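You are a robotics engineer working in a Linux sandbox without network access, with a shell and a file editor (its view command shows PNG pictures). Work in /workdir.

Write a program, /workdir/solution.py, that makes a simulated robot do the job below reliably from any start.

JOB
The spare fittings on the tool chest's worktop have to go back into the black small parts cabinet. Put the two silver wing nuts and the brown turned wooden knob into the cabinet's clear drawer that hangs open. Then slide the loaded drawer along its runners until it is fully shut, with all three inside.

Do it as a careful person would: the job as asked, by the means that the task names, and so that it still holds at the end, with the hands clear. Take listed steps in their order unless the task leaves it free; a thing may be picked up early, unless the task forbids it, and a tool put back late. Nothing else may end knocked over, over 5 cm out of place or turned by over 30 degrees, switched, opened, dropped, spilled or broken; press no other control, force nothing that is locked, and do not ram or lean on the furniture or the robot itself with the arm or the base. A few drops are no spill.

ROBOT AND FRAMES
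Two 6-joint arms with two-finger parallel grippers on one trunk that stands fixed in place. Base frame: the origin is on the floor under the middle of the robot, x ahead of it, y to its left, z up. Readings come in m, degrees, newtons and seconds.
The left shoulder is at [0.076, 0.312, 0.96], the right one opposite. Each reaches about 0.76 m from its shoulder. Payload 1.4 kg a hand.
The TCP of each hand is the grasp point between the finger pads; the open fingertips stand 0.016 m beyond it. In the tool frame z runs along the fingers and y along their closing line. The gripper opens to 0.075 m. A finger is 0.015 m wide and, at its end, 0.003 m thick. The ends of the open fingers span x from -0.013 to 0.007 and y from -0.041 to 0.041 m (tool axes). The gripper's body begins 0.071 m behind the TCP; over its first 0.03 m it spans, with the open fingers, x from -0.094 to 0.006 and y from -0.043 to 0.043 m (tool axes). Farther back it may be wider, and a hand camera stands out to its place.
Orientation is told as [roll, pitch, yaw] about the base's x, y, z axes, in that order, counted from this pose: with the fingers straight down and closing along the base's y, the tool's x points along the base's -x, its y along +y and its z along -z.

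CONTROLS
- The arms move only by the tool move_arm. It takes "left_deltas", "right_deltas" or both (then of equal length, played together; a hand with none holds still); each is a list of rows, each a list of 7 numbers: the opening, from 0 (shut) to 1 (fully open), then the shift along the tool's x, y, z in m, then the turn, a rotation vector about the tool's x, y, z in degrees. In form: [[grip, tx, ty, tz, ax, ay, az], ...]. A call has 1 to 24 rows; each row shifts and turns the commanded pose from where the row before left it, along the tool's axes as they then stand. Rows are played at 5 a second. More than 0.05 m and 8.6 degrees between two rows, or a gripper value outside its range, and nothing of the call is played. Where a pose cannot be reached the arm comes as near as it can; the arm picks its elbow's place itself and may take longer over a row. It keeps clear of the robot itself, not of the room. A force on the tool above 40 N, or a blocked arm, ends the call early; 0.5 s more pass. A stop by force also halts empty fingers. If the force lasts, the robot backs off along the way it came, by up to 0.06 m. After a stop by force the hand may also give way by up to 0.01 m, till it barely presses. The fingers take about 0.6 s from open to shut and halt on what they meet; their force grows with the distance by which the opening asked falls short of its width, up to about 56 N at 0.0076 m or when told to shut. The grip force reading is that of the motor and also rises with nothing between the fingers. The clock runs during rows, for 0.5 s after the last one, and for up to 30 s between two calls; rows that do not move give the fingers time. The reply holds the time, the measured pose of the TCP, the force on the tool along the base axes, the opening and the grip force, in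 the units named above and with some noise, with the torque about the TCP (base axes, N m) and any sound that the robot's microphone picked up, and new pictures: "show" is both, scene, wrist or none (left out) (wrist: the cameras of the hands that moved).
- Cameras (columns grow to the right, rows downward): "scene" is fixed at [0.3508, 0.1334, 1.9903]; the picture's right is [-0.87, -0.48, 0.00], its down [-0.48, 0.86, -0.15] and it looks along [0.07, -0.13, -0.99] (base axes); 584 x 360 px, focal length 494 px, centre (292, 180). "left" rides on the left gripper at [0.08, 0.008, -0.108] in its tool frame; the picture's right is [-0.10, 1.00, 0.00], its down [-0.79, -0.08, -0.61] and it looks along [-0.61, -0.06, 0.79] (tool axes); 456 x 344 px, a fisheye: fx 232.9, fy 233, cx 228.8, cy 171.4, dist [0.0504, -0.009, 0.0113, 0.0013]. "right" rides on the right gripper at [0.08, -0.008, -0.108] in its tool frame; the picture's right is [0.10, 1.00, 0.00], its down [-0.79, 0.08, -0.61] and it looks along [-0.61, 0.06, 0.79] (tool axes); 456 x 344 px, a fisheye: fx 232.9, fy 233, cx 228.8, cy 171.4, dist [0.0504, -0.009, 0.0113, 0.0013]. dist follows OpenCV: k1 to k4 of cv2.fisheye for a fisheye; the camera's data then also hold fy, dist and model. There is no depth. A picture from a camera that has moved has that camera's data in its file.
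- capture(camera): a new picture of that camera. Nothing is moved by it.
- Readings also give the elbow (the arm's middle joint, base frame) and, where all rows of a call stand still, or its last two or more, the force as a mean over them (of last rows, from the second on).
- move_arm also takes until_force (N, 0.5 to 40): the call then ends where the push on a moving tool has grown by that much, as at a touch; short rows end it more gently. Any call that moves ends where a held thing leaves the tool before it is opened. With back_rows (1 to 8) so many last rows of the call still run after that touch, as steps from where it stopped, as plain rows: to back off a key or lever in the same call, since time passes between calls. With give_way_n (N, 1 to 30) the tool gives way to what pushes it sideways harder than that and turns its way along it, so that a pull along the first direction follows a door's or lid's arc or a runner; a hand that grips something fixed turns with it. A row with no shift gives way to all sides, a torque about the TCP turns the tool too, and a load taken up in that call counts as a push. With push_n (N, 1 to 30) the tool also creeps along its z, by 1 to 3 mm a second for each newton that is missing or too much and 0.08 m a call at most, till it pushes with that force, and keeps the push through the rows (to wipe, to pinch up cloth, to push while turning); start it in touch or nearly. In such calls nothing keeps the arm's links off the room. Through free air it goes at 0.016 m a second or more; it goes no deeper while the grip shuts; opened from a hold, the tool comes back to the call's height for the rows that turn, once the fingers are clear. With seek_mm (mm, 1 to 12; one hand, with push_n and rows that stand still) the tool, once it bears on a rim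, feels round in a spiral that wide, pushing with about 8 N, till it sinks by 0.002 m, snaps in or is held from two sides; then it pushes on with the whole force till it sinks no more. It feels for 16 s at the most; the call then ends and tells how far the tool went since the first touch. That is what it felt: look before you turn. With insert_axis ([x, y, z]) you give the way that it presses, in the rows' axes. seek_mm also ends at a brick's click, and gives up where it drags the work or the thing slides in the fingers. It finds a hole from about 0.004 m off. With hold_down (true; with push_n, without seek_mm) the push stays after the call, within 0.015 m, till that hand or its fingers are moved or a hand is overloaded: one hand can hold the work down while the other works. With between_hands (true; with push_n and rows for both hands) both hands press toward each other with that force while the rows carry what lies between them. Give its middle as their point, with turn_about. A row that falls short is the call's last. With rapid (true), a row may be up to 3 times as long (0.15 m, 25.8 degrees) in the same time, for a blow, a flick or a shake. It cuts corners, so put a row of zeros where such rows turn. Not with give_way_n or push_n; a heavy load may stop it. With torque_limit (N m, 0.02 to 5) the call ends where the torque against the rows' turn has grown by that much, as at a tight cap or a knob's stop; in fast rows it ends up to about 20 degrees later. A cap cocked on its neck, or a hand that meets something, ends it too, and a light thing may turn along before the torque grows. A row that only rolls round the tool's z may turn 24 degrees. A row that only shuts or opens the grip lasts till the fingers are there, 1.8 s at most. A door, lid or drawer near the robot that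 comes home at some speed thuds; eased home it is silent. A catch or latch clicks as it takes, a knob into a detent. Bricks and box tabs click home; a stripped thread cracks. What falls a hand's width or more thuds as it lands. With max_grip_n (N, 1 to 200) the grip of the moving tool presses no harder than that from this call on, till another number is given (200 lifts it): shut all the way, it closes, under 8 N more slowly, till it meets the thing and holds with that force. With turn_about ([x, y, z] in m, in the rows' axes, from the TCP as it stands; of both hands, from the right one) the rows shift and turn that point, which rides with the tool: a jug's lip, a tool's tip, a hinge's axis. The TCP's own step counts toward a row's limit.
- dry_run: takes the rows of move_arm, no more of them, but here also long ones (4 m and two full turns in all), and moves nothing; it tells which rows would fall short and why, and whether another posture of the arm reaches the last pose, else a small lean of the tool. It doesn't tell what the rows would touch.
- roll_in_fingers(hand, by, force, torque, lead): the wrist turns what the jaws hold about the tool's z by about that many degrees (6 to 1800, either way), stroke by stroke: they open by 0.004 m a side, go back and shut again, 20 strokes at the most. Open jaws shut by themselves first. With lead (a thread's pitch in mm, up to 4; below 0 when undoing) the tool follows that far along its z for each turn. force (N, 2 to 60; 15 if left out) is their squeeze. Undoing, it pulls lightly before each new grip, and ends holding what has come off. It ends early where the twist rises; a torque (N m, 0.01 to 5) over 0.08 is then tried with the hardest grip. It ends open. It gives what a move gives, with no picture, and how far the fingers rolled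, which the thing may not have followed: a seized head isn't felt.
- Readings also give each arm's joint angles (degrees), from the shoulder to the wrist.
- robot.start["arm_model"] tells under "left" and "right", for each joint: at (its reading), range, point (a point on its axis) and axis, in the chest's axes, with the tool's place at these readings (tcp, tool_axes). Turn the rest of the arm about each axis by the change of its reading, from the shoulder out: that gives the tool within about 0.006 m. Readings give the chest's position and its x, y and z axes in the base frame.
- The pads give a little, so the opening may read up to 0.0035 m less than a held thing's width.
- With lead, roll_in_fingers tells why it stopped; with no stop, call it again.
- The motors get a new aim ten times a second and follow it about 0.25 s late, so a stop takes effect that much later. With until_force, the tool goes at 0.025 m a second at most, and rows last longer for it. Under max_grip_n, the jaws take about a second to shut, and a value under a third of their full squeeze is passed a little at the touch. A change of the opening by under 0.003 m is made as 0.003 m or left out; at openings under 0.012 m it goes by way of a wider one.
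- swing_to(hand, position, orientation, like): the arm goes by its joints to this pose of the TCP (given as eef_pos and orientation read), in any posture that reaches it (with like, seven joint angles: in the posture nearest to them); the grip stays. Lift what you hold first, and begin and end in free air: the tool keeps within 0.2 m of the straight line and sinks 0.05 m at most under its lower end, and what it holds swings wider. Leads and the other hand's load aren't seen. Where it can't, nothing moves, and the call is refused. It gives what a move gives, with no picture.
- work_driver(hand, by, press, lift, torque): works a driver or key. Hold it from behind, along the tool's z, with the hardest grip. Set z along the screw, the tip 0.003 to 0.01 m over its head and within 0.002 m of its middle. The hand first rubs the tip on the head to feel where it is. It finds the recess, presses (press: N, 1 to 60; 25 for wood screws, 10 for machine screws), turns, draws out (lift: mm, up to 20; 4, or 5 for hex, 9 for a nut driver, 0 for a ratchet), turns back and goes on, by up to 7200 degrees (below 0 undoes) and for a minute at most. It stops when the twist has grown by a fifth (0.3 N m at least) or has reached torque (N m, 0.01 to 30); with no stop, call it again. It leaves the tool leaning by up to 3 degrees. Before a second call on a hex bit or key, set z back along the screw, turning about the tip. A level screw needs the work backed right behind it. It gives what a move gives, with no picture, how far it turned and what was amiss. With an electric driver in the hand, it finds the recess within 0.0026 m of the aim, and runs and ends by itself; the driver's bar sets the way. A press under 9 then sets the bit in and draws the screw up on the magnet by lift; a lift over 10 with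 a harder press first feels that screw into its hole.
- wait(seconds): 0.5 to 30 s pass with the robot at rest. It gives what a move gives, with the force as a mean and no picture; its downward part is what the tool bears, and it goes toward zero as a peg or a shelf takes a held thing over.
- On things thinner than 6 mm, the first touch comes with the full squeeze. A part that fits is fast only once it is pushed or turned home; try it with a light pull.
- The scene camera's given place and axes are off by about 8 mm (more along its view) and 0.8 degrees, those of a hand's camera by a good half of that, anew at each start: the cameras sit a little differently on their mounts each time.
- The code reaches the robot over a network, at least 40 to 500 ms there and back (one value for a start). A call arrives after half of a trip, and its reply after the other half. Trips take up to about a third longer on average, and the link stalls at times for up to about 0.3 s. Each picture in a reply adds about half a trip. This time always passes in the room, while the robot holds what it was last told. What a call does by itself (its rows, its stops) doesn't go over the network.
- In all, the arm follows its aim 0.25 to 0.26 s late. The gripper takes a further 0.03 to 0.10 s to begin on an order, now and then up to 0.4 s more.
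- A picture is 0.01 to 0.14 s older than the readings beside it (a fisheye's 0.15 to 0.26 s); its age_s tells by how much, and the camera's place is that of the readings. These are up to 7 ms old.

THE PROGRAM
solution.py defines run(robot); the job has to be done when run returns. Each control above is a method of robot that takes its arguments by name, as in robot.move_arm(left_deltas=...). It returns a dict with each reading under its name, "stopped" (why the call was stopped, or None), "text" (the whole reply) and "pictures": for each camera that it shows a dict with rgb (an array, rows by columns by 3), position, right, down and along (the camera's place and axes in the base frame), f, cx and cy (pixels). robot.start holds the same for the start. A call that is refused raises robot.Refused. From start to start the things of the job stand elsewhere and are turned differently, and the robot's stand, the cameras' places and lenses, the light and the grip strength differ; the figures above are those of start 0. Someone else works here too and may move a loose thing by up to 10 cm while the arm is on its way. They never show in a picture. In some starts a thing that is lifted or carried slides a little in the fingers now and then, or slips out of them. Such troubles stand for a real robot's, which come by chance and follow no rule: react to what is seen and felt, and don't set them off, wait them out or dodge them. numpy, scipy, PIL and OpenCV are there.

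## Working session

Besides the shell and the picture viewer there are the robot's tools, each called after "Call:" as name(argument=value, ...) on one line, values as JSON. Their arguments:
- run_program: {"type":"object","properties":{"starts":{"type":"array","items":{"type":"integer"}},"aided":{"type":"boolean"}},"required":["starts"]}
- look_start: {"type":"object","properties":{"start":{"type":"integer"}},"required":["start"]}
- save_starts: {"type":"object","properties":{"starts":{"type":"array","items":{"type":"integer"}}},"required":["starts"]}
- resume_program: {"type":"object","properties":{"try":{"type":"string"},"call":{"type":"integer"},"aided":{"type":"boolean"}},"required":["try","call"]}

Start 0 reads:
time_s: 0.0
left_eef_pos: [0.2368, 0.4637, 1.0346]
left_orientation: [0.7, 0.0, 0.2]
left_force: [0.1, -0.8, -0.9]
left_torque: [0.06, 0.01, 0.0]
left_finger_gap: 0.0749
left_finger_force: 0.1
left_joint angles: [-36.2, 1.3, 0.0, 90.8, 87.5, 90.6, -35.9]
left_elbow: [0.0811, 0.3148, 1.2238]
right_eef_pos: [0.3987, -0.3011, 0.8837]
right_orientation: [0.3, -0.3, -0.1]
right_force: [-0.3, -0.7, -0.2]
right_torque: [0.03, 0.02, 0.04]
right_finger_gap: 0.0749
right_finger_force: 0.0
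right_joint angles: [-0.3, 26.9, 0.0, 93.2, 59.6, 89.7, -0.2]
right_elbow: [0.1991, -0.301, 1.195]
chest position: [-0.0, -0.0001, 0.96]
chest axes: [[1.0, 0.0, 0.0], [0.0, 1.0, 0.0], [0.0, 0.0, 1.0]]
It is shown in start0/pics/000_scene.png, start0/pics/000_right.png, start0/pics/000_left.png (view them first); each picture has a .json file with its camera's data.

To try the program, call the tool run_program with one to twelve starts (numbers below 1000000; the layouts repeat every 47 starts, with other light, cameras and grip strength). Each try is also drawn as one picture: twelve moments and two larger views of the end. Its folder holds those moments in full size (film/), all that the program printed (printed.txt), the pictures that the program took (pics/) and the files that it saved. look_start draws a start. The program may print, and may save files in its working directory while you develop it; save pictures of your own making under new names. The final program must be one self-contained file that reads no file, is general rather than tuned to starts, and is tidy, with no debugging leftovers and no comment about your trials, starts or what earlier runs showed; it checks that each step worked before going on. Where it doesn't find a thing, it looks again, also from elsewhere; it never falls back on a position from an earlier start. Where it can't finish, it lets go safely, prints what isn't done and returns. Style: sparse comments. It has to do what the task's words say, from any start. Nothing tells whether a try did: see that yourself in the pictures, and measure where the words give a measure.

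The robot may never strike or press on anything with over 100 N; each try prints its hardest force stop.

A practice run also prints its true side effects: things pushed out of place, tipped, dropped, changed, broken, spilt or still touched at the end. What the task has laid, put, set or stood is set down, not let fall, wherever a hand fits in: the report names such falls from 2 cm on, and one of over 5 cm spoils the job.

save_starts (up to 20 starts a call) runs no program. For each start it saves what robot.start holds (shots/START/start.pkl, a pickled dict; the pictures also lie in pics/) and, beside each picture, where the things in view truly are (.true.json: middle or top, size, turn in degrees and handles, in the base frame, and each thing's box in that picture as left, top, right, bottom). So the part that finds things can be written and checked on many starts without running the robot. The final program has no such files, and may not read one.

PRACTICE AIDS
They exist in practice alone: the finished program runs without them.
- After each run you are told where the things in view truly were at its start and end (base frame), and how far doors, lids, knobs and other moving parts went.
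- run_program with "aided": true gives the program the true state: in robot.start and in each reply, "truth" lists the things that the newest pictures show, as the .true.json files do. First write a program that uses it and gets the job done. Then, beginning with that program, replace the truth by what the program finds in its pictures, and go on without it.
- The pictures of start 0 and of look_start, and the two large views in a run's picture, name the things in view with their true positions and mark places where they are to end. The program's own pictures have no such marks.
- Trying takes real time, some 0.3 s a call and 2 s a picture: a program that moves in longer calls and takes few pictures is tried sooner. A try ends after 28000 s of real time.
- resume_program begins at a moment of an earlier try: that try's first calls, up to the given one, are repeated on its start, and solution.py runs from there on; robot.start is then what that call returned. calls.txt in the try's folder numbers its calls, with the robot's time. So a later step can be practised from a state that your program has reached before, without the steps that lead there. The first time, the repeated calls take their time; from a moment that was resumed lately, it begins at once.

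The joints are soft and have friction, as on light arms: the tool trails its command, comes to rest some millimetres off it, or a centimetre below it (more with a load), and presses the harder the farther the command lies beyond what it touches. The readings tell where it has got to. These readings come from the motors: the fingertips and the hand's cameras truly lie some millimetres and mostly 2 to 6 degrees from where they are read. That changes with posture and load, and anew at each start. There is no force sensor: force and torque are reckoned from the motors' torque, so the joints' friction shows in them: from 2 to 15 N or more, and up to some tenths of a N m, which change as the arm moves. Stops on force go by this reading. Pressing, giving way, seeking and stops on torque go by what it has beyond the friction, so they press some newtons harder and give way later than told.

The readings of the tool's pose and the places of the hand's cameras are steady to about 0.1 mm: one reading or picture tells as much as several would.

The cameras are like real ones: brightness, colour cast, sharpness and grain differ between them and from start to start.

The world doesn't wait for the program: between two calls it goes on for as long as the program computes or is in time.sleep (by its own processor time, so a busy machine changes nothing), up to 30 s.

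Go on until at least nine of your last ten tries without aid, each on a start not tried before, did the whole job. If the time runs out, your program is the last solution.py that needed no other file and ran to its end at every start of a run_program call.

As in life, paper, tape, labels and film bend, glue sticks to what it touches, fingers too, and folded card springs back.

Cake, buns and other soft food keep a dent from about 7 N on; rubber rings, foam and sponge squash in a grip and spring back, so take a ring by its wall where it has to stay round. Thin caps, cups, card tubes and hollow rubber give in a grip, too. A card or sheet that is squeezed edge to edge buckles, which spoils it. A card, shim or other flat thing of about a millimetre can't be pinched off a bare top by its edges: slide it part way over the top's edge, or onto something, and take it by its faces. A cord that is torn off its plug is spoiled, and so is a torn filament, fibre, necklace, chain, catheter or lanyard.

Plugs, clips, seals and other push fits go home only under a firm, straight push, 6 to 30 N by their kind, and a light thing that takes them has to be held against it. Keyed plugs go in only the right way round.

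```bash
cd /workdir; ls -laR . | head -50; cat start0/pics/*.json; nproc; free -g; python3 -V; pip list 2>/dev/null
```

```text
.:
total 16
drwxr-xr-x  4 agent agent 4096 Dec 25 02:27 .
drwxr-xr-x 22 root  root  4096 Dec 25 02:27 ..
drwxr-xr-x  2 agent agent 4096 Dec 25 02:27 pics
drwxr-xr-x  3 agent agent 4096 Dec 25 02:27 start0

./pics:
total 8
drwxr-xr-x 2 agent agent 4096 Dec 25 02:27 .
drwxr-xr-x 4 agent agent 4096 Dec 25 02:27 ..

./start0:
total 12
drwxr-xr-x 3 agent agent 4096 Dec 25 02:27 .
drwxr-xr-x 4 agent agent 4096 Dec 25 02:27 ..
drwxr-xr-x 2 agent agent 4096 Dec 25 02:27 pics

./start0/pics:
total 764
drwxr-xr-x 2 agent agent   4096 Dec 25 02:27 .
drwxr-xr-x 3 agent agent   4096 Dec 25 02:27 ..
-rw-r--r-- 1 agent agent    274 Jan  1  1970 000_left.json
-rw-r--r-- 1 agent agent 248402 Jan  1  1970 000_left.png
-rw-r--r-- 1 agent agent    274 Jan  1  1970 000_right.json
-rw-r--r-- 1 agent agent 188798 Jan  1  1970 000_right.png
-rw-r--r-- 1 agent agent    199 Jan  1  1970 000_scene.json
-rw-r--r-- 1 agent agent 315741 Jan  1  1970 000_scene.png
{"position": [0.1576, 0.4685, 1.1423], "right": [0.0933, 0.9956, 0.0114], "down": [0.7878, -0.0808, 0.6106], "along": [0.6087, -0.0479, -0.7919], "f": 232.9, "cx": 228.8, "cy": 171.4, "fy": 233.0, "dist": [0.0504, -0.009, 0.0113, 0.0013], "model": "fisheye", "age_s": 0.183}{"position": [0.3185, -0.3092, 0.9906], "right": [-0.0956, 0.9954, 0.0049], "down": [0.7839, 0.0723, 0.6166], "along": [0.6135, 0.0628, -0.7872], "f": 232.9, "cx": 228.8, "cy": 171.4, "fy": 233.0, "dist": [0.0504, -0.009, 0.0113, 0.0013], "model": "fisheye", "age_s": 0.173}{"position": [0.3508, 0.1334, 1.9903], "right": [-0.8746, -0.4848, 0.0], "down": [-0.4794, 0.8648, -0.1497], "along": [0.0726, -0.1309, -0.9887], "f": 494.5, "cx": 292.0, "cy":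 180.0, "age_s": 0.085}2
               total        used        free      shared  buff/cache   available
Mem:               3           0           3           0           0           3
Swap:              0           0           0
Python 3.13.15
```

View /workdir/start0/pics/000_scene.png

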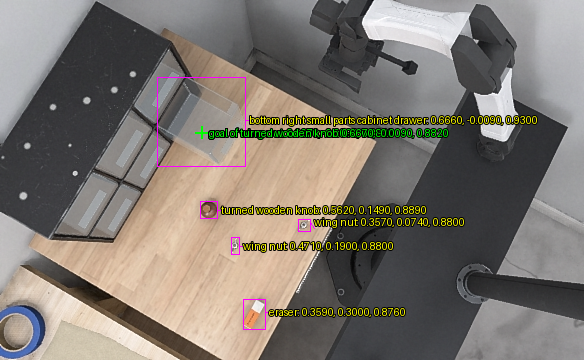

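View /workdir/start0/pics/000_right.png

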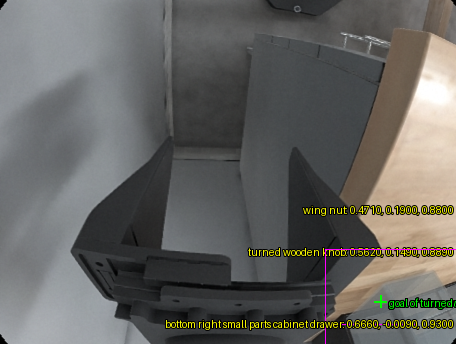

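View /workdir/start0/pics/000_left.png

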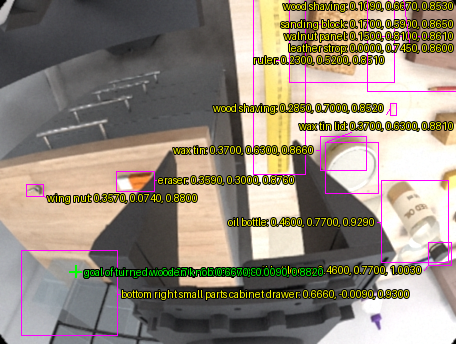

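Call:
save_starts(starts=[0,1,2,3,4,5,6,7,8,9,10,11,12,13,14,15,16,17,18,19])

```text
shots/0: start.pkl, pics/000_scene.true.json, pics/000_right.true.json, pics/000_left.true.json
shots/1: start.pkl, pics/000_scene.true.json, pics/000_right.true.json, pics/000_left.true.json
shots/2: start.pkl, pics/000_scene.true.json, pics/000_right.true.json, pics/000_left.true.json
shots/3: start.pkl, pics/000_scene.true.json, pics/000_right.true.json, pics/000_left.true.json
shots/4: start.pkl, pics/000_scene.true.json, pics/000_right.true.json, pics/000_left.true.json
shots/5: start.pkl, pics/000_scene.true.json, pics/000_right.true.json, pics/000_left.true.json
shots/6: start.pkl, pics/000_scene.true.json, pics/000_right.true.json, pics/000_left.true.json
shots/7: start.pkl, pics/000_scene.true.json, pics/000_right.true.json, pics/000_left.true.json
shots/8: start.pkl, pics/000_scene.true.json, pics/000_right.true.json, pics/000_left.true.json
shots/9: start.pkl, pics/000_scene.true.json, pics/000_right.true.json, pics/000_left.true.json
shots/10: start.pkl, pics/000_scene.true.json, pics/000_right.true.json, pics/000_left.true.json
shots/11: start.pkl, pics/000_scene.true.json, pics/000_right.true.json, pics/000_left.true.json
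shots/12: start.pkl, pics/000_scene.true.json, pics/000_right.true.json, pics/000_left.true.json
shots/13: start.pkl, pics/000_scene.true.json, pics/000_right.true.json, pics/000_left.true.json
shots/14: start.pkl, pics/000_scene.true.json, pics/000_right.true.json, pics/000_left.true.json
shots/15: start.pkl, pics/000_scene.true.json, pics/000_right.true.json, pics/000_left.true.json
shots/16: start.pkl, pics/000_scene.true.json, pics/000_right.true.json, pics/000_left.true.json
shots/17: start.pkl, pics/000_scene.true.json, pics/000_right.true.json, pics/000_left.true.json
shots/18: start.pkl, pics/000_scene.true.json, pics/000_right.true.json, pics/000_left.true.json
shots/19: start.pkl, pics/000_scene.true.json, pics/000_right.true.json, pics/000_left.true.json
```

```bash
cd /workdir; ls -R shots | head -40; python3 -c "import cv2,scipy,numpy,PIL;print(cv2.__version__,scipy.__version__,numpy.__version__,PIL.__version__)"; python3 -c "import torch" ; python3 -c "import sklearn"; python3 -c "import matplotlib"; which gcc g++ cc
```

```text
shots:
0
1
10
11
12
13
14
15
16
17
18
19
2
3
4
5
6
7
8
9

shots/0:
pics
start.pkl

shots/0/pics:
000_left.json
000_left.png
000_left.true.json
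000_right.json
000_right.png
000_right.true.json
000_scene.json
000_scene.png
000_scene.true.json

shots/1:
pics
start.pkl
4.12.0 1.16.1 2.3.5 12.3.0Traceback (most recent call last):
  File "<string>", line 1, in <module>
    import torch
ModuleNotFoundError: No module named 'torch'
Traceback (most recent call last):
  File "<string>", line 1, in <module>
    import sklearn
ModuleNotFoundError: No module named 'sklearn'
Traceback (most recent call last):
  File "<string>", line 1, in <module>
    import matplotlib
ModuleNotFoundError: No module named 'matplotlib'
which: no gcc in (/usr/local/sbin:/usr/local/bin:/usr/sbin:/usr/bin:/sbin:/bin)
which: no g++ in (/usr/local/sbin:/usr/local/bin:/usr/sbin:/usr/bin:/sbin:/bin)
which: no cc in (/usr/local/sbin:/usr/local/bin:/usr/sbin:/usr/bin:/sbin:/bin)
```

```bash
cd /workdir; cat shots/0/pics/000_scene.true.json; echo; python3 -c "
import pickle
d=pickle.load(open('shots/0/start.pkl','rb'))
for k,v in d.items():
    if k=='pictures':
        for c,p in v.items(): print(c,{a:(b if a!='rgb' else b.shape) for a,b in p.items()})
    else: print(k,':',v)
"
```

```text
{"time_s": 0.0, "things": [{"name": "wing nut", "centre": [0.471, 0.19, 0.88], "size": [0.038, 0.012, 0.019], "yaw": 103.0, "tilt": 0, "foot_top_z": [0.87, 0.889], "box": [231, 237, 239, 254]}, {"name": "bottom right small parts cabinet drawer inside", "top": [0.667, -0.009, 0.882], "size": [0.115, 0.145], "yaw": -90.0}, {"name": "wing nut", "centre": [0.357, 0.074, 0.88], "size": [0.038, 0.012, 0.019], "yaw": 71.0, "tilt": 0, "foot_top_z": [0.87, 0.889], "box": [298, 219, 310, 231]}, {"name": "turned wooden knob", "centre": [0.562, 0.149, 0.889], "size": [0.04, 0.04, 0.039], "yaw": -125.0, "tilt": 0, "foot_top_z": [0.87, 0.909], "box": [200, 201, 217, 218]}, {"name":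 "bottom right small parts cabinet drawer", "centre": [0.666, -0.009, 0.93], "handles": [[0.582, -0.009, 0.951]], "moves": "slides", "axis": [-1.0, 0.0, 0.0], "now": 0.1248, "shut_open": [0.0, 0.125], "box": [157, 77, 245, 166]}, {"name": "ruler", "centre": [0.23, 0.52, 0.851], "size": [0.312, 0.034, 0.003], "yaw": 0.0, "tilt": 0, "foot_top_z": [0.85, 0.853]}, {"name": "sanding block", "centre": [0.17, 0.59, 0.865], "size": [0.11, 0.062, 0.03], "yaw": -10.0, "tilt": 0, "foot_top_z": [0.85, 0.88]}, {"name": "eraser", "centre": [0.359, 0.3, 0.876], "size": [0.062, 0.022, 0.012], "yaw": -90.0, "tilt": 0, "foot_top_z": [0.87, 0.882], "box": [243, 299, 265, 329]}, {"name": "wax tin lid", "centre": [0.37, 0.63, 0.881], "size": [0.09, 0.09, 0.01], "yaw": -90.0, "tilt": 0, "foot_top_z": [0.876, 0.886]}, {"name": "wax tin", "centre": [0.37, 0.63, 0.866], "size": [0.082, 0.082, 0.032], "yaw": -90.0, "tilt": 0, "foot_top_z": [0.85, 0.882]}, {"name": "wood shaving", "centre": [0.109, 0.667, 0.853], "size": [0.03, 0.011, 0.006], "yaw": 39.0, "tilt": 42, "foot_top_z": [0.846, 0.86]}, {"name": "wood shaving", "centre": [0.285, 0.7, 0.852], "size": [0.019, 0.009, 0.003], "yaw": 18.0, "tilt": 0, "foot_top_z": [0.85, 0.853]}, {"name": "oil bottle cap", "centre": [0.46, 0.77, 1.003], "size": [0.03, 0.03, 0.016], "yaw": -90.0, "tilt": 0, "foot_top_z": [0.995, 1.011]}, {"name": "walnut panel", "centre": [0.15, 0.81, 0.861], "size": [0.2, 0.13, 0.022], "yaw": -93.0, "tilt": 0, "foot_top_z": [0.85, 0.872]}, {"name": "oil bottle", "centre": [0.46, 0.77, 0.929], "size": [0.056, 0.056, 0.158], "yaw": -90.0, "tilt": 0, "foot_top_z": [0.85, 1.008]}, {"name": "leather strop", "centre": [0.0, 0.745, 0.86], "size": [0.31, 0.06, 0.02], "yaw": -90.0, "tilt": 0, "foot_top_z": [0.85, 0.869]}]}
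stopped : None
text : time_s: 0.0
left_eef_pos: [0.2368, 0.4637, 1.0346]
left_orientation: [0.7, 0.0, 0.2]
left_force: [0.1, -0.8, -0.9]
left_torque: [0.06, 0.01, 0.0]
left_finger_gap: 0.0749
left_finger_force: 0.1
left_joint angles: [-36.2, 1.3, 0.0, 90.8, 87.5, 90.6, -35.9]
left_elbow: [0.0811, 0.3148, 1.2238]
right_eef_pos: [0.3987, -0.3011, 0.8837]
right_orientation: [0.3, -0.3, -0.1]
right_force: [-0.3, -0.7, -0.2]
right_torque: [0.03, 0.02, 0.04]
right_finger_gap: 0.0749
right_finger_force: 0.0
right_joint angles: [-0.3, 26.9, 0.0, 93.2, 59.6, 89.7, -0.2]
right_elbow: [0.1991, -0.301, 1.195]
chest position: [-0.0, -0.0001, 0.96]
chest axes: [[1.0, 0.0, 0.0], [0.0, 1.0, 0.0], [0.0, 0.0, 1.0]]
time_s : 0.0
left_eef_pos : [0.2368, 0.4637, 1.0346]
left_orientation : [0.7, 0.0, 0.2]
left_force : [0.1, -0.8, -0.9]
left_torque : [0.06, 0.01, 0.0]
left_finger_gap : 0.0749
left_finger_force : 0.1
left_joint angles : [-36.2, 1.3, 0.0, 90.8, 87.5, 90.6, -35.9]
left_elbow : [0.0811, 0.3148, 1.2238]
right_eef_pos : [0.3987, -0.3011, 0.8837]
right_orientation : [0.3, -0.3, -0.1]
right_force : [-0.3, -0.7, -0.2]
right_torque : [0.03, 0.02, 0.04]
right_finger_gap : 0.0749
right_finger_force : 0.0
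right_joint angles : [-0.3, 26.9, 0.0, 93.2, 59.6, 89.7, -0.2]
right_elbow : [0.1991, -0.301, 1.195]
chest position : [-0.0, -0.0001, 0.96]
chest axes : [[1.0, 0.0, 0.0], [0.0, 1.0, 0.0], [0.0, 0.0, 1.0]]
scene {'position': array([0.3508, 0.1334, 1.9903]), 'right': array([-0.8746, -0.4848,  0.    ]), 'down': array([-0.4794,  0.8648, -0.1497]), 'along': array([ 0.0726, -0.1309, -0.9887]), 'f': 494.5, 'cx': 292.0, 'cy': 180.0, 'age_s': 0.085, 'rgb': (360, 584, 3)}
right {'position': array([ 0.3185, -0.3092,  0.9906]), 'right': array([-0.0956,  0.9954,  0.0049]), 'down': array([0.7839, 0.0723, 0.6166]), 'along': array([ 0.6135,  0.0628, -0.7872]), 'f': 232.9, 'cx': 228.8, 'cy': 171.4, 'fy': 233.0, 'dist': array([ 0.0504, -0.009 ,  0.0113,  0.0013]), 'model': 'fisheye', 'age_s': 0.173, 'rgb': (344, 456, 3)}
left {'position': array([0.1576, 0.4685, 1.1423]), 'right': array([0.0933, 0.9956, 0.0114]), 'down': array([ 0.7878, -0.0808,  0.6106]), 'along': array([ 0.6087, -0.0479, -0.7919]), 'f': 232.9, 'cx': 228.8, 'cy': 171.4, 'fy': 233.0, 'dist': array([ 0.0504, -0.009 ,  0.0113,  0.0013]), 'model': 'fisheye', 'age_s': 0.183, 'rgb': (344, 456, 3)}
arm_model : {'left': {'at': [-36.19, 1.34, 0.0, 90.75, 87.54, 90.57, -35.95], 'range': [[-148.0, 173.0], [-88.0, 118.0], [0.0, 0.0], [2.0, 175.0], [-88.0, 88.0], [2.0, 178.0], [-118.0, 118.0]], 'point': [[0.06, 0.3, -0.0409], [0.0762, 0.3118, 0.0], [0.0762, 0.3118, 0.0], [0.0811, 0.3154, 0.2639], [0.2805, 0.4613, 0.3149], [0.3127, 0.4849, 0.2412], [0.2808, 0.462, 0.2056]], 'axis': [[0.0, 0.0, -1.0], [-0.5905, 0.8071, 0.0], [0.0, 0.0, 0.0], [-0.5905, 0.8071, 0.0], [-0.5905, 0.8071, 0.0], [0.807, 0.5905, 0.0064], [0.0006, -0.0118, 0.9999]], 'slides': [False, False, False, False, False, False, False], 'tcp': [0.2368, 0.4634, 0.0747], 'tool_axes':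 [[-1.0, -0.0043, 0.0006], [-0.0043, 0.9999, 0.0118], [-0.0006, 0.0118, -0.9999]]}, 'right': {'at': [-0.34, 26.89, 0.0, 93.25, 59.55, 89.66, -0.24], 'range': [[-148.0, 173.0], [-88.0, 118.0], [0.0, 0.0], [2.0, 175.0], [-88.0, 88.0], [2.0, 178.0], [-118.0, 118.0]], 'point': [[0.06, -0.3, -0.0409], [0.08, -0.3001, 0.0], [0.08, -0.3001, 0.0], [0.1994, -0.3008, 0.2354], [0.4414, -0.3022, 0.1643], [0.4813, -0.3025, 0.0905], [0.442, -0.3021, 0.055]], 'axis': [[0.0, 0.0, 1.0], [0.0059, 1.0, 0.0], [0.0, 0.0, 0.0], [0.0059, 1.0, 0.0], [0.0059, 1.0, 0.0], [-1.0, 0.0059, -0.0054], [0.0054, 0.0058, -1.0]], 'slides': [False, False, False, False, False, False, False], 'tcp': [0.3987, -0.3012, -0.0762], 'tool_axes': [[-1.0, 0.0018, -0.0054], [0.0018, 1.0, 0.0058], [0.0054, 0.0058, -1.0]]}}
```

Call:
save_starts(starts=[20,21,22,23,24,25,26,27,28,29,30,31,32,33,34,35,36,37,38,39])

```text
shots/20: start.pkl, pics/000_scene.true.json, pics/000_right.true.json, pics/000_left.true.json
shots/21: start.pkl, pics/000_scene.true.json, pics/000_right.true.json, pics/000_left.true.json
shots/22: start.pkl, pics/000_scene.true.json, pics/000_right.true.json, pics/000_left.true.json
shots/23: start.pkl, pics/000_scene.true.json, pics/000_right.true.json, pics/000_left.true.json
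shots/24: start.pkl, pics/000_scene.true.json, pics/000_right.true.json, pics/000_left.true.json
shots/25: start.pkl, pics/000_scene.true.json, pics/000_right.true.json, pics/000_left.true.json
shots/26: start.pkl, pics/000_scene.true.json, pics/000_right.true.json, pics/000_left.true.json
shots/27: start.pkl, pics/000_scene.true.json, pics/000_right.true.json, pics/000_left.true.json
shots/28: start.pkl, pics/000_scene.true.json, pics/000_right.true.json, pics/000_left.true.json
shots/29: start.pkl, pics/000_scene.true.json, pics/000_right.true.json, pics/000_left.true.json
shots/30: start.pkl, pics/000_scene.true.json, pics/000_right.true.json, pics/000_left.true.json
shots/31: start.pkl, pics/000_scene.true.json, pics/000_right.true.json, pics/000_left.true.json
shots/32: start.pkl, pics/000_scene.true.json, pics/000_right.true.json, pics/000_left.true.json
shots/33: start.pkl, pics/000_scene.true.json, pics/000_right.true.json, pics/000_left.true.json
shots/34: start.pkl, pics/000_scene.true.json, pics/000_right.true.json, pics/000_left.true.json
shots/35: start.pkl, pics/000_scene.true.json, pics/000_right.true.json, pics/000_left.true.json
shots/36: start.pkl, pics/000_scene.true.json, pics/000_right.true.json, pics/000_left.true.json
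shots/37: start.pkl, pics/000_scene.true.json, pics/000_right.true.json, pics/000_left.true.json
shots/38: start.pkl, pics/000_scene.true.json, pics/000_right.true.json, pics/000_left.true.json
shots/39: start.pkl, pics/000_scene.true.json, pics/000_right.true.json, pics/000_left.true.json
```

Call:
save_starts(starts=[40,41,42,43,44,45,46,47,48,49,50,51,52,53,54,55,56,57,58,59])

```text
shots/40: start.pkl, pics/000_scene.true.json, pics/000_right.true.json, pics/000_left.true.json
shots/41: start.pkl, pics/000_scene.true.json, pics/000_right.true.json, pics/000_left.true.json
shots/42: start.pkl, pics/000_scene.true.json, pics/000_right.true.json, pics/000_left.true.json
shots/43: start.pkl, pics/000_scene.true.json, pics/000_right.true.json, pics/000_left.true.json
shots/44: start.pkl, pics/000_scene.true.json, pics/000_right.true.json, pics/000_left.true.json
shots/45: start.pkl, pics/000_scene.true.json, pics/000_right.true.json, pics/000_left.true.json
shots/46: start.pkl, pics/000_scene.true.json, pics/000_right.true.json, pics/000_left.true.json
shots/47: start.pkl, pics/000_scene.true.json, pics/000_right.true.json, pics/000_left.true.json
shots/48: start.pkl, pics/000_scene.true.json, pics/000_right.true.json, pics/000_left.true.json
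shots/49: start.pkl, pics/000_scene.true.json, pics/000_right.true.json, pics/000_left.true.json
shots/50: start.pkl, pics/000_scene.true.json, pics/000_right.true.json, pics/000_left.true.json
shots/51: start.pkl, pics/000_scene.true.json, pics/000_right.true.json, pics/000_left.true.json
shots/52: start.pkl, pics/000_scene.true.json, pics/000_right.true.json, pics/000_left.true.json
shots/53: start.pkl, pics/000_scene.true.json, pics/000_right.true.json, pics/000_left.true.json
shots/54: start.pkl, pics/000_scene.true.json, pics/000_right.true.json, pics/000_left.true.json
shots/55: start.pkl, pics/000_scene.true.json, pics/000_right.true.json, pics/000_left.true.json
shots/56: start.pkl, pics/000_scene.true.json, pics/000_right.true.json, pics/000_left.true.json
shots/57: start.pkl, pics/000_scene.true.json, pics/000_right.true.json, pics/000_left.true.json
shots/58: start.pkl, pics/000_scene.true.json, pics/000_right.true.json, pics/000_left.true.json
shots/59: start.pkl, pics/000_scene.true.json, pics/000_right.true.json, pics/000_left.true.json
```

```bash
cd /workdir; mkdir -p v tools; cat > tools/sheet.py <<'E'
import pickle,cv2,numpy as np,sys
for k in range(4):
    ims=[]
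    for s in range(12*k,12*k+12):
        d=pickle.load(open(f'shots/{s}/start.pkl','rb'))
        im=d['pictures']['scene']['rgb'][:,:,::-1].copy()
        im=cv2.resize(im,(584,360))
        cv2.putText(im,str(s),(5,25),0,0.8,(0,0,255),2)
        ims.append(im)
    cv2.imwrite(f'v/sheet{k}.png',np.vstack([np.hstack(ims[i*3:i*3+3]) for i in range(4)]))
E
python3 tools/sheet.py
python3 - <<'E'
import json,pickle,numpy as np
for s in range(50):
    t=json.load(open(f'/workdir/shots/{s}/pics/000_scene.true.json'))['things']
    d=pickle.load(open(f'/workdir/shots/{s}/start.pkl','rb'))
    out=[]
    for x in t:
        n=x['name']
        if n=='wing nut': out.append(f"N{x['centre'][:2]}y{x['yaw']:.0f}")
        elif 'knob' in n: out.append(f"K{x['centre']}")
        elif 'inside' in n: out.append(f"{n[:12]} {x['top']}{x['size']}y{x['yaw']}")
        elif 'drawer' in n: out.append(f"now {x['now']}")
    print(s,' '.join(sorted(out)))
E
```

```text
0 K[0.562, 0.149, 0.889] N[0.357, 0.074]y71 N[0.471, 0.19]y103 bottom right [0.667, -0.009, 0.882][0.115, 0.145]y-90.0 now 0.1248
1 K[0.577, -0.07, 0.889] N[0.387, 0.0]y31 N[0.399, 0.164]y-3 bottom right [0.717, -0.009, 0.882][0.115, 0.145]y-90.0 now 0.0 now 0.0 now 0.1248
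2 K[0.531, -0.02, 0.889] N[0.516, 0.061]y-18 N[0.527, 0.111]y-63 bottom right [0.717, -0.009, 0.882][0.115, 0.145]y-90.0 now 0.0 now 0.0 now 0.1248
3 K[0.476, 0.035, 0.889] N[0.449, 0.215]y167 N[0.597, 0.238]y-89 bottom right [0.717, -0.009, 0.882][0.115, 0.145]y-90.0 now 0.0 now 0.0 now 0.1248
4 K[0.49, 0.038, 0.889] N[0.488, 0.128]y-132 N[0.572, 0.007]y-98 bottom right [0.717, 0.041, 0.882][0.115, 0.145]y-90.0 now 0.0 now 0.0 now 0.1248
5 K[0.445, 0.113, 0.889] N[0.456, 0.0]y-14 N[0.528, 0.147]y54 bottom right [0.667, -0.009, 0.882][0.115, 0.145]y-90.0 now 0.1248
6 K[0.551, -0.091, 0.889] N[0.43, 0.084]y3 N[0.581, 0.053]y-80 bottom right [0.667, 0.041, 0.882][0.115, 0.145]y-90.0 now 0.1248
7 K[0.574, -0.126, 0.889] N[0.411, -0.056]y115 N[0.464, -0.032]y-162 bottom right [0.667, -0.009, 0.882][0.115, 0.145]y-90.0 now 0.1248
8 K[0.603, -0.05, 0.889] N[0.386, 0.139]y-160 N[0.444, 0.063]y62 bottom right [0.717, -0.009, 0.882][0.115, 0.145]y-90.0 now 0.0 now 0.0 now 0.1248
9 K[0.466, -0.056, 0.889] N[0.459, 0.04]y125 N[0.566, 0.09]y178 bottom right [0.717, -0.009, 0.882][0.115, 0.145]y-90.0 now 0.0 now 0.0 now 0.1248
10 K[0.525, -0.04, 0.889] N[0.39, 0.087]y167 N[0.544, 0.079]y139 bottom right [0.667, 0.041, 0.882][0.115, 0.145]y-90.0 now 0.1248
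11 K[0.688, -0.132, 0.889] N[0.455, -0.103]y70 N[0.57, 0.042]y-77 bottom right [0.717, -0.009, 0.882][0.115, 0.145]y-90.0 now 0.0 now 0.0 now 0.1248
12 K[0.606, 0.127, 0.889] N[0.541, -0.064]y52 N[0.65, 0.251]y85 bottom right [0.717, -0.009, 0.882][0.115, 0.145]y-90.0 now 0.0 now 0.0 now 0.1248
13 K[0.504, -0.01, 0.889] N[0.451, 0.096]y117 N[0.542, 0.19]y14 bottom right [0.717, -0.009, 0.882][0.115, 0.145]y-90.0 now 0.0 now 0.0 now 0.1248
14 K[0.585, 0.11, 0.889] N[0.408, 0.267]y-20 N[0.521, 0.25]y-107 bottom right [0.717, -0.009, 0.882][0.115, 0.145]y-90.0 now 0.1248
15 K[0.512, -0.055, 0.889] N[0.432, -0.023]y-65 N[0.566, 0.172]y128 bottom right [0.717, -0.009, 0.882][0.115, 0.145]y-90.0 now 0.0 now 0.0 now 0.1248
16 K[0.454, -0.155, 0.889] N[0.403, -0.019]y71 N[0.578, 0.042]y159 bottom right [0.717, -0.009, 0.882][0.115, 0.145]y-90.0 now 0.0 now 0.0 now 0.1248
17 K[0.626, 0.135, 0.889] N[0.465, 0.096]y-23 N[0.553, 0.211]y-74 bottom right [0.667, 0.041, 0.882][0.115, 0.145]y-90.0 now 0.1248
18 K[0.619, 0.194, 0.889] N[0.47, 0.381]y45 N[0.545, 0.199]y166 bottom right [0.667, -0.009, 0.882][0.115, 0.145]y-90.0 now 0.1248
19 K[0.595, 0.092, 0.889] N[0.415, 0.155]y-44 N[0.563, 0.008]y91 bottom right [0.717, -0.009, 0.882][0.115, 0.145]y-90.0 now 0.0 now 0.0 now 0.1248
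20 K[0.419, -0.127, 0.889] N[0.465, -0.018]y111 N[0.538, 0.06]y-123 bottom right [0.717, -0.009, 0.882][0.115, 0.145]y-90.0 now 0.0 now 0.0 now 0.1248
21 K[0.562, 0.02, 0.889] N[0.433, 0.098]y39 N[0.606, 0.105]y-3 bottom right [0.717, -0.009, 0.882][0.115, 0.145]y-90.0 now 0.0 now 0.0 now 0.1248
22 K[0.559, -0.05, 0.889] N[0.367, 0.123]y-67 N[0.505, 0.216]y-43 bottom right [0.717, -0.009, 0.882][0.115, 0.145]y-90.0 now 0.0 now 0.0 now 0.1248
23 K[0.536, 0.022, 0.889] N[0.361, 0.242]y75 N[0.449, 0.227]y-115 bottom right [0.717, -0.009, 0.882][0.115, 0.145]y-90.0 now 0.0 now 0.0 now 0.1248
24 K[0.582, 0.229, 0.889] N[0.397, 0.099]y87 N[0.509, 0.309]y143 bottom right [0.717, 0.041, 0.882][0.115, 0.145]y-90.0 now 0.0 now 0.0 now 0.1248
25 K[0.416, -0.032, 0.889] N[0.471, 0.207]y-172 N[0.606, 0.158]y113 bottom right [0.717, -0.009, 0.882][0.115, 0.145]y-90.0 now 0.0 now 0.0 now 0.1248
26 K[0.641, 0.134, 0.889] N[0.445, 0.133]y43 N[0.492, -0.071]y-7 bottom right [0.717, -0.009, 0.882][0.115, 0.145]y-90.0 now 0.0 now 0.0 now 0.1248
27 K[0.525, -0.06, 0.889] N[0.478, 0.093]y151 N[0.596, 0.129]y-28 bottom right [0.717, -0.009, 0.882][0.115, 0.145]y-90.0 now 0.0 now 0.0 now 0.1248
28 K[0.466, -0.133, 0.889] N[0.376, -0.08]y-79 N[0.443, 0.077]y52 bottom right [0.667, -0.009, 0.882][0.115, 0.145]y-90.0 now 0.1248
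29 K[0.546, -0.01, 0.889] N[0.448, -0.037]y-52 N[0.601, -0.043]y-5 bottom right [0.717, -0.009, 0.882][0.115, 0.145]y-90.0 now 0.0 now 0.0 now 0.1248
30 K[0.522, 0.128, 0.889] N[0.465, 0.167]y108 N[0.486, 0.056]y53 bottom right [0.667, 0.041, 0.882][0.115, 0.145]y-90.0 now 0.1248
31 K[0.527, 0.054, 0.889] N[0.414, -0.087]y-144 N[0.51, -0.07]y50 bottom right [0.667, 0.041, 0.882][0.115, 0.145]y-90.0 now 0.1248
32 K[0.436, 0.027, 0.889] N[0.329, 0.236]y102 N[0.331, 0.135]y97 bottom right [0.667, -0.009, 0.882][0.115, 0.145]y-90.0 now 0.1248
33 K[0.502, -0.159, 0.889] N[0.399, -0.021]y66 N[0.579, 0.036]y-134 bottom right [0.717, -0.009, 0.882][0.115, 0.145]y-90.0 now 0.0 now 0.0 now 0.1248
34 K[0.565, 0.035, 0.889] N[0.483, 0.18]y-55 N[0.527, 0.124]y52 bottom right [0.717, 0.041, 0.882][0.115, 0.145]y-90.0 now 0.0 now 0.0 now 0.1248
35 K[0.61, 0.019, 0.889] N[0.428, 0.181]y140 N[0.524, 0.228]y-31 bottom right [0.717, -0.009, 0.882][0.115, 0.145]y-90.0 now 0.0 now 0.0 now 0.1248
36 K[0.46, 0.006, 0.889] N[0.386, 0.042]y151 N[0.548, 0.183]y-146 bottom right [0.667, -0.009, 0.882][0.115, 0.145]y-90.0 now 0.1248
37 K[0.637, 0.19, 0.889] N[0.456, 0.09]y43 N[0.542, 0.144]y74 bottom right [0.717, -0.009, 0.882][0.115, 0.145]y-90.0 now 0.0 now 0.0 now 0.1248
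38 K[0.558, 0.195, 0.889] N[0.41, 0.233]y-62 N[0.491, 0.092]y-39 bottom right [0.667, -0.009, 0.882][0.115, 0.145]y-90.0 now 0.1248
39 K[0.557, 0.003, 0.889] N[0.453, 0.044]y91 N[0.513, 0.15]y104 bottom right [0.717, -0.009, 0.882][0.115, 0.145]y-90.0 now 0.0 now 0.0 now 0.1248
40 K[0.587, 0.084, 0.889] N[0.377, -0.021]y64 N[0.471, 0.119]y-100 bottom right [0.717, -0.009, 0.882][0.115, 0.145]y-90.0 now 0.0 now 0.0 now 0.1248
41 K[0.597, 0.302, 0.889] N[0.383, 0.243]y-73 N[0.423, 0.296]y1 bottom right [0.717, 0.041, 0.882][0.115, 0.145]y-90.0 now 0.0 now 0.0 now 0.0 now 0.1248
42 K[0.417, -0.152, 0.889] N[0.566, -0.038]y96 N[0.628, 0.039]y-62 bottom right [0.717, -0.009, 0.882][0.115, 0.145]y-90.0 now 0.0 now 0.0 now 0.1248
43 K[0.664, -0.116, 0.889] N[0.447, -0.087]y60 N[0.548, 0.059]y-98 bottom right [0.717, -0.009, 0.882][0.115, 0.145]y-90.0 now 0.0 now 0.0 now 0.1248
44 K[0.598, 0.084, 0.889] N[0.478, -0.08]y120 N[0.587, -0.013]y-1 bottom right [0.717, -0.009, 0.882][0.115, 0.145]y-90.0 now 0.0 now 0.0 now 0.1248
45 K[0.472, 0.042, 0.889] N[0.385, 0.084]y5 N[0.439, 0.126]y144 bottom right [0.717, -0.009, 0.882][0.115, 0.145]y-90.0 now 0.0 now 0.0 now 0.1248
46 K[0.578, -0.081, 0.889] N[0.377, 0.065]y-164 N[0.474, -0.037]y-122 bottom right [0.717, -0.009, 0.882][0.115, 0.145]y-90.0 now 0.0 now 0.0 now 0.1248
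47 K[0.562, 0.149, 0.889] N[0.357, 0.074]y71 N[0.471, 0.19]y103 bottom right [0.667, -0.009, 0.882][0.115, 0.145]y-90.0 now 0.1248
48 K[0.577, -0.07, 0.889] N[0.387, 0.0]y31 N[0.399, 0.164]y-3 bottom right [0.717, -0.009, 0.882][0.115, 0.145]y-90.0 now 0.0 now 0.0 now 0.1248
49 K[0.531, -0.02, 0.889] N[0.516, 0.061]y-18 N[0.527, 0.111]y-63 bottom right [0.717, -0.009, 0.882][0.115, 0.145]y-90.0 now 0.0 now 0.0 now 0.1248
```

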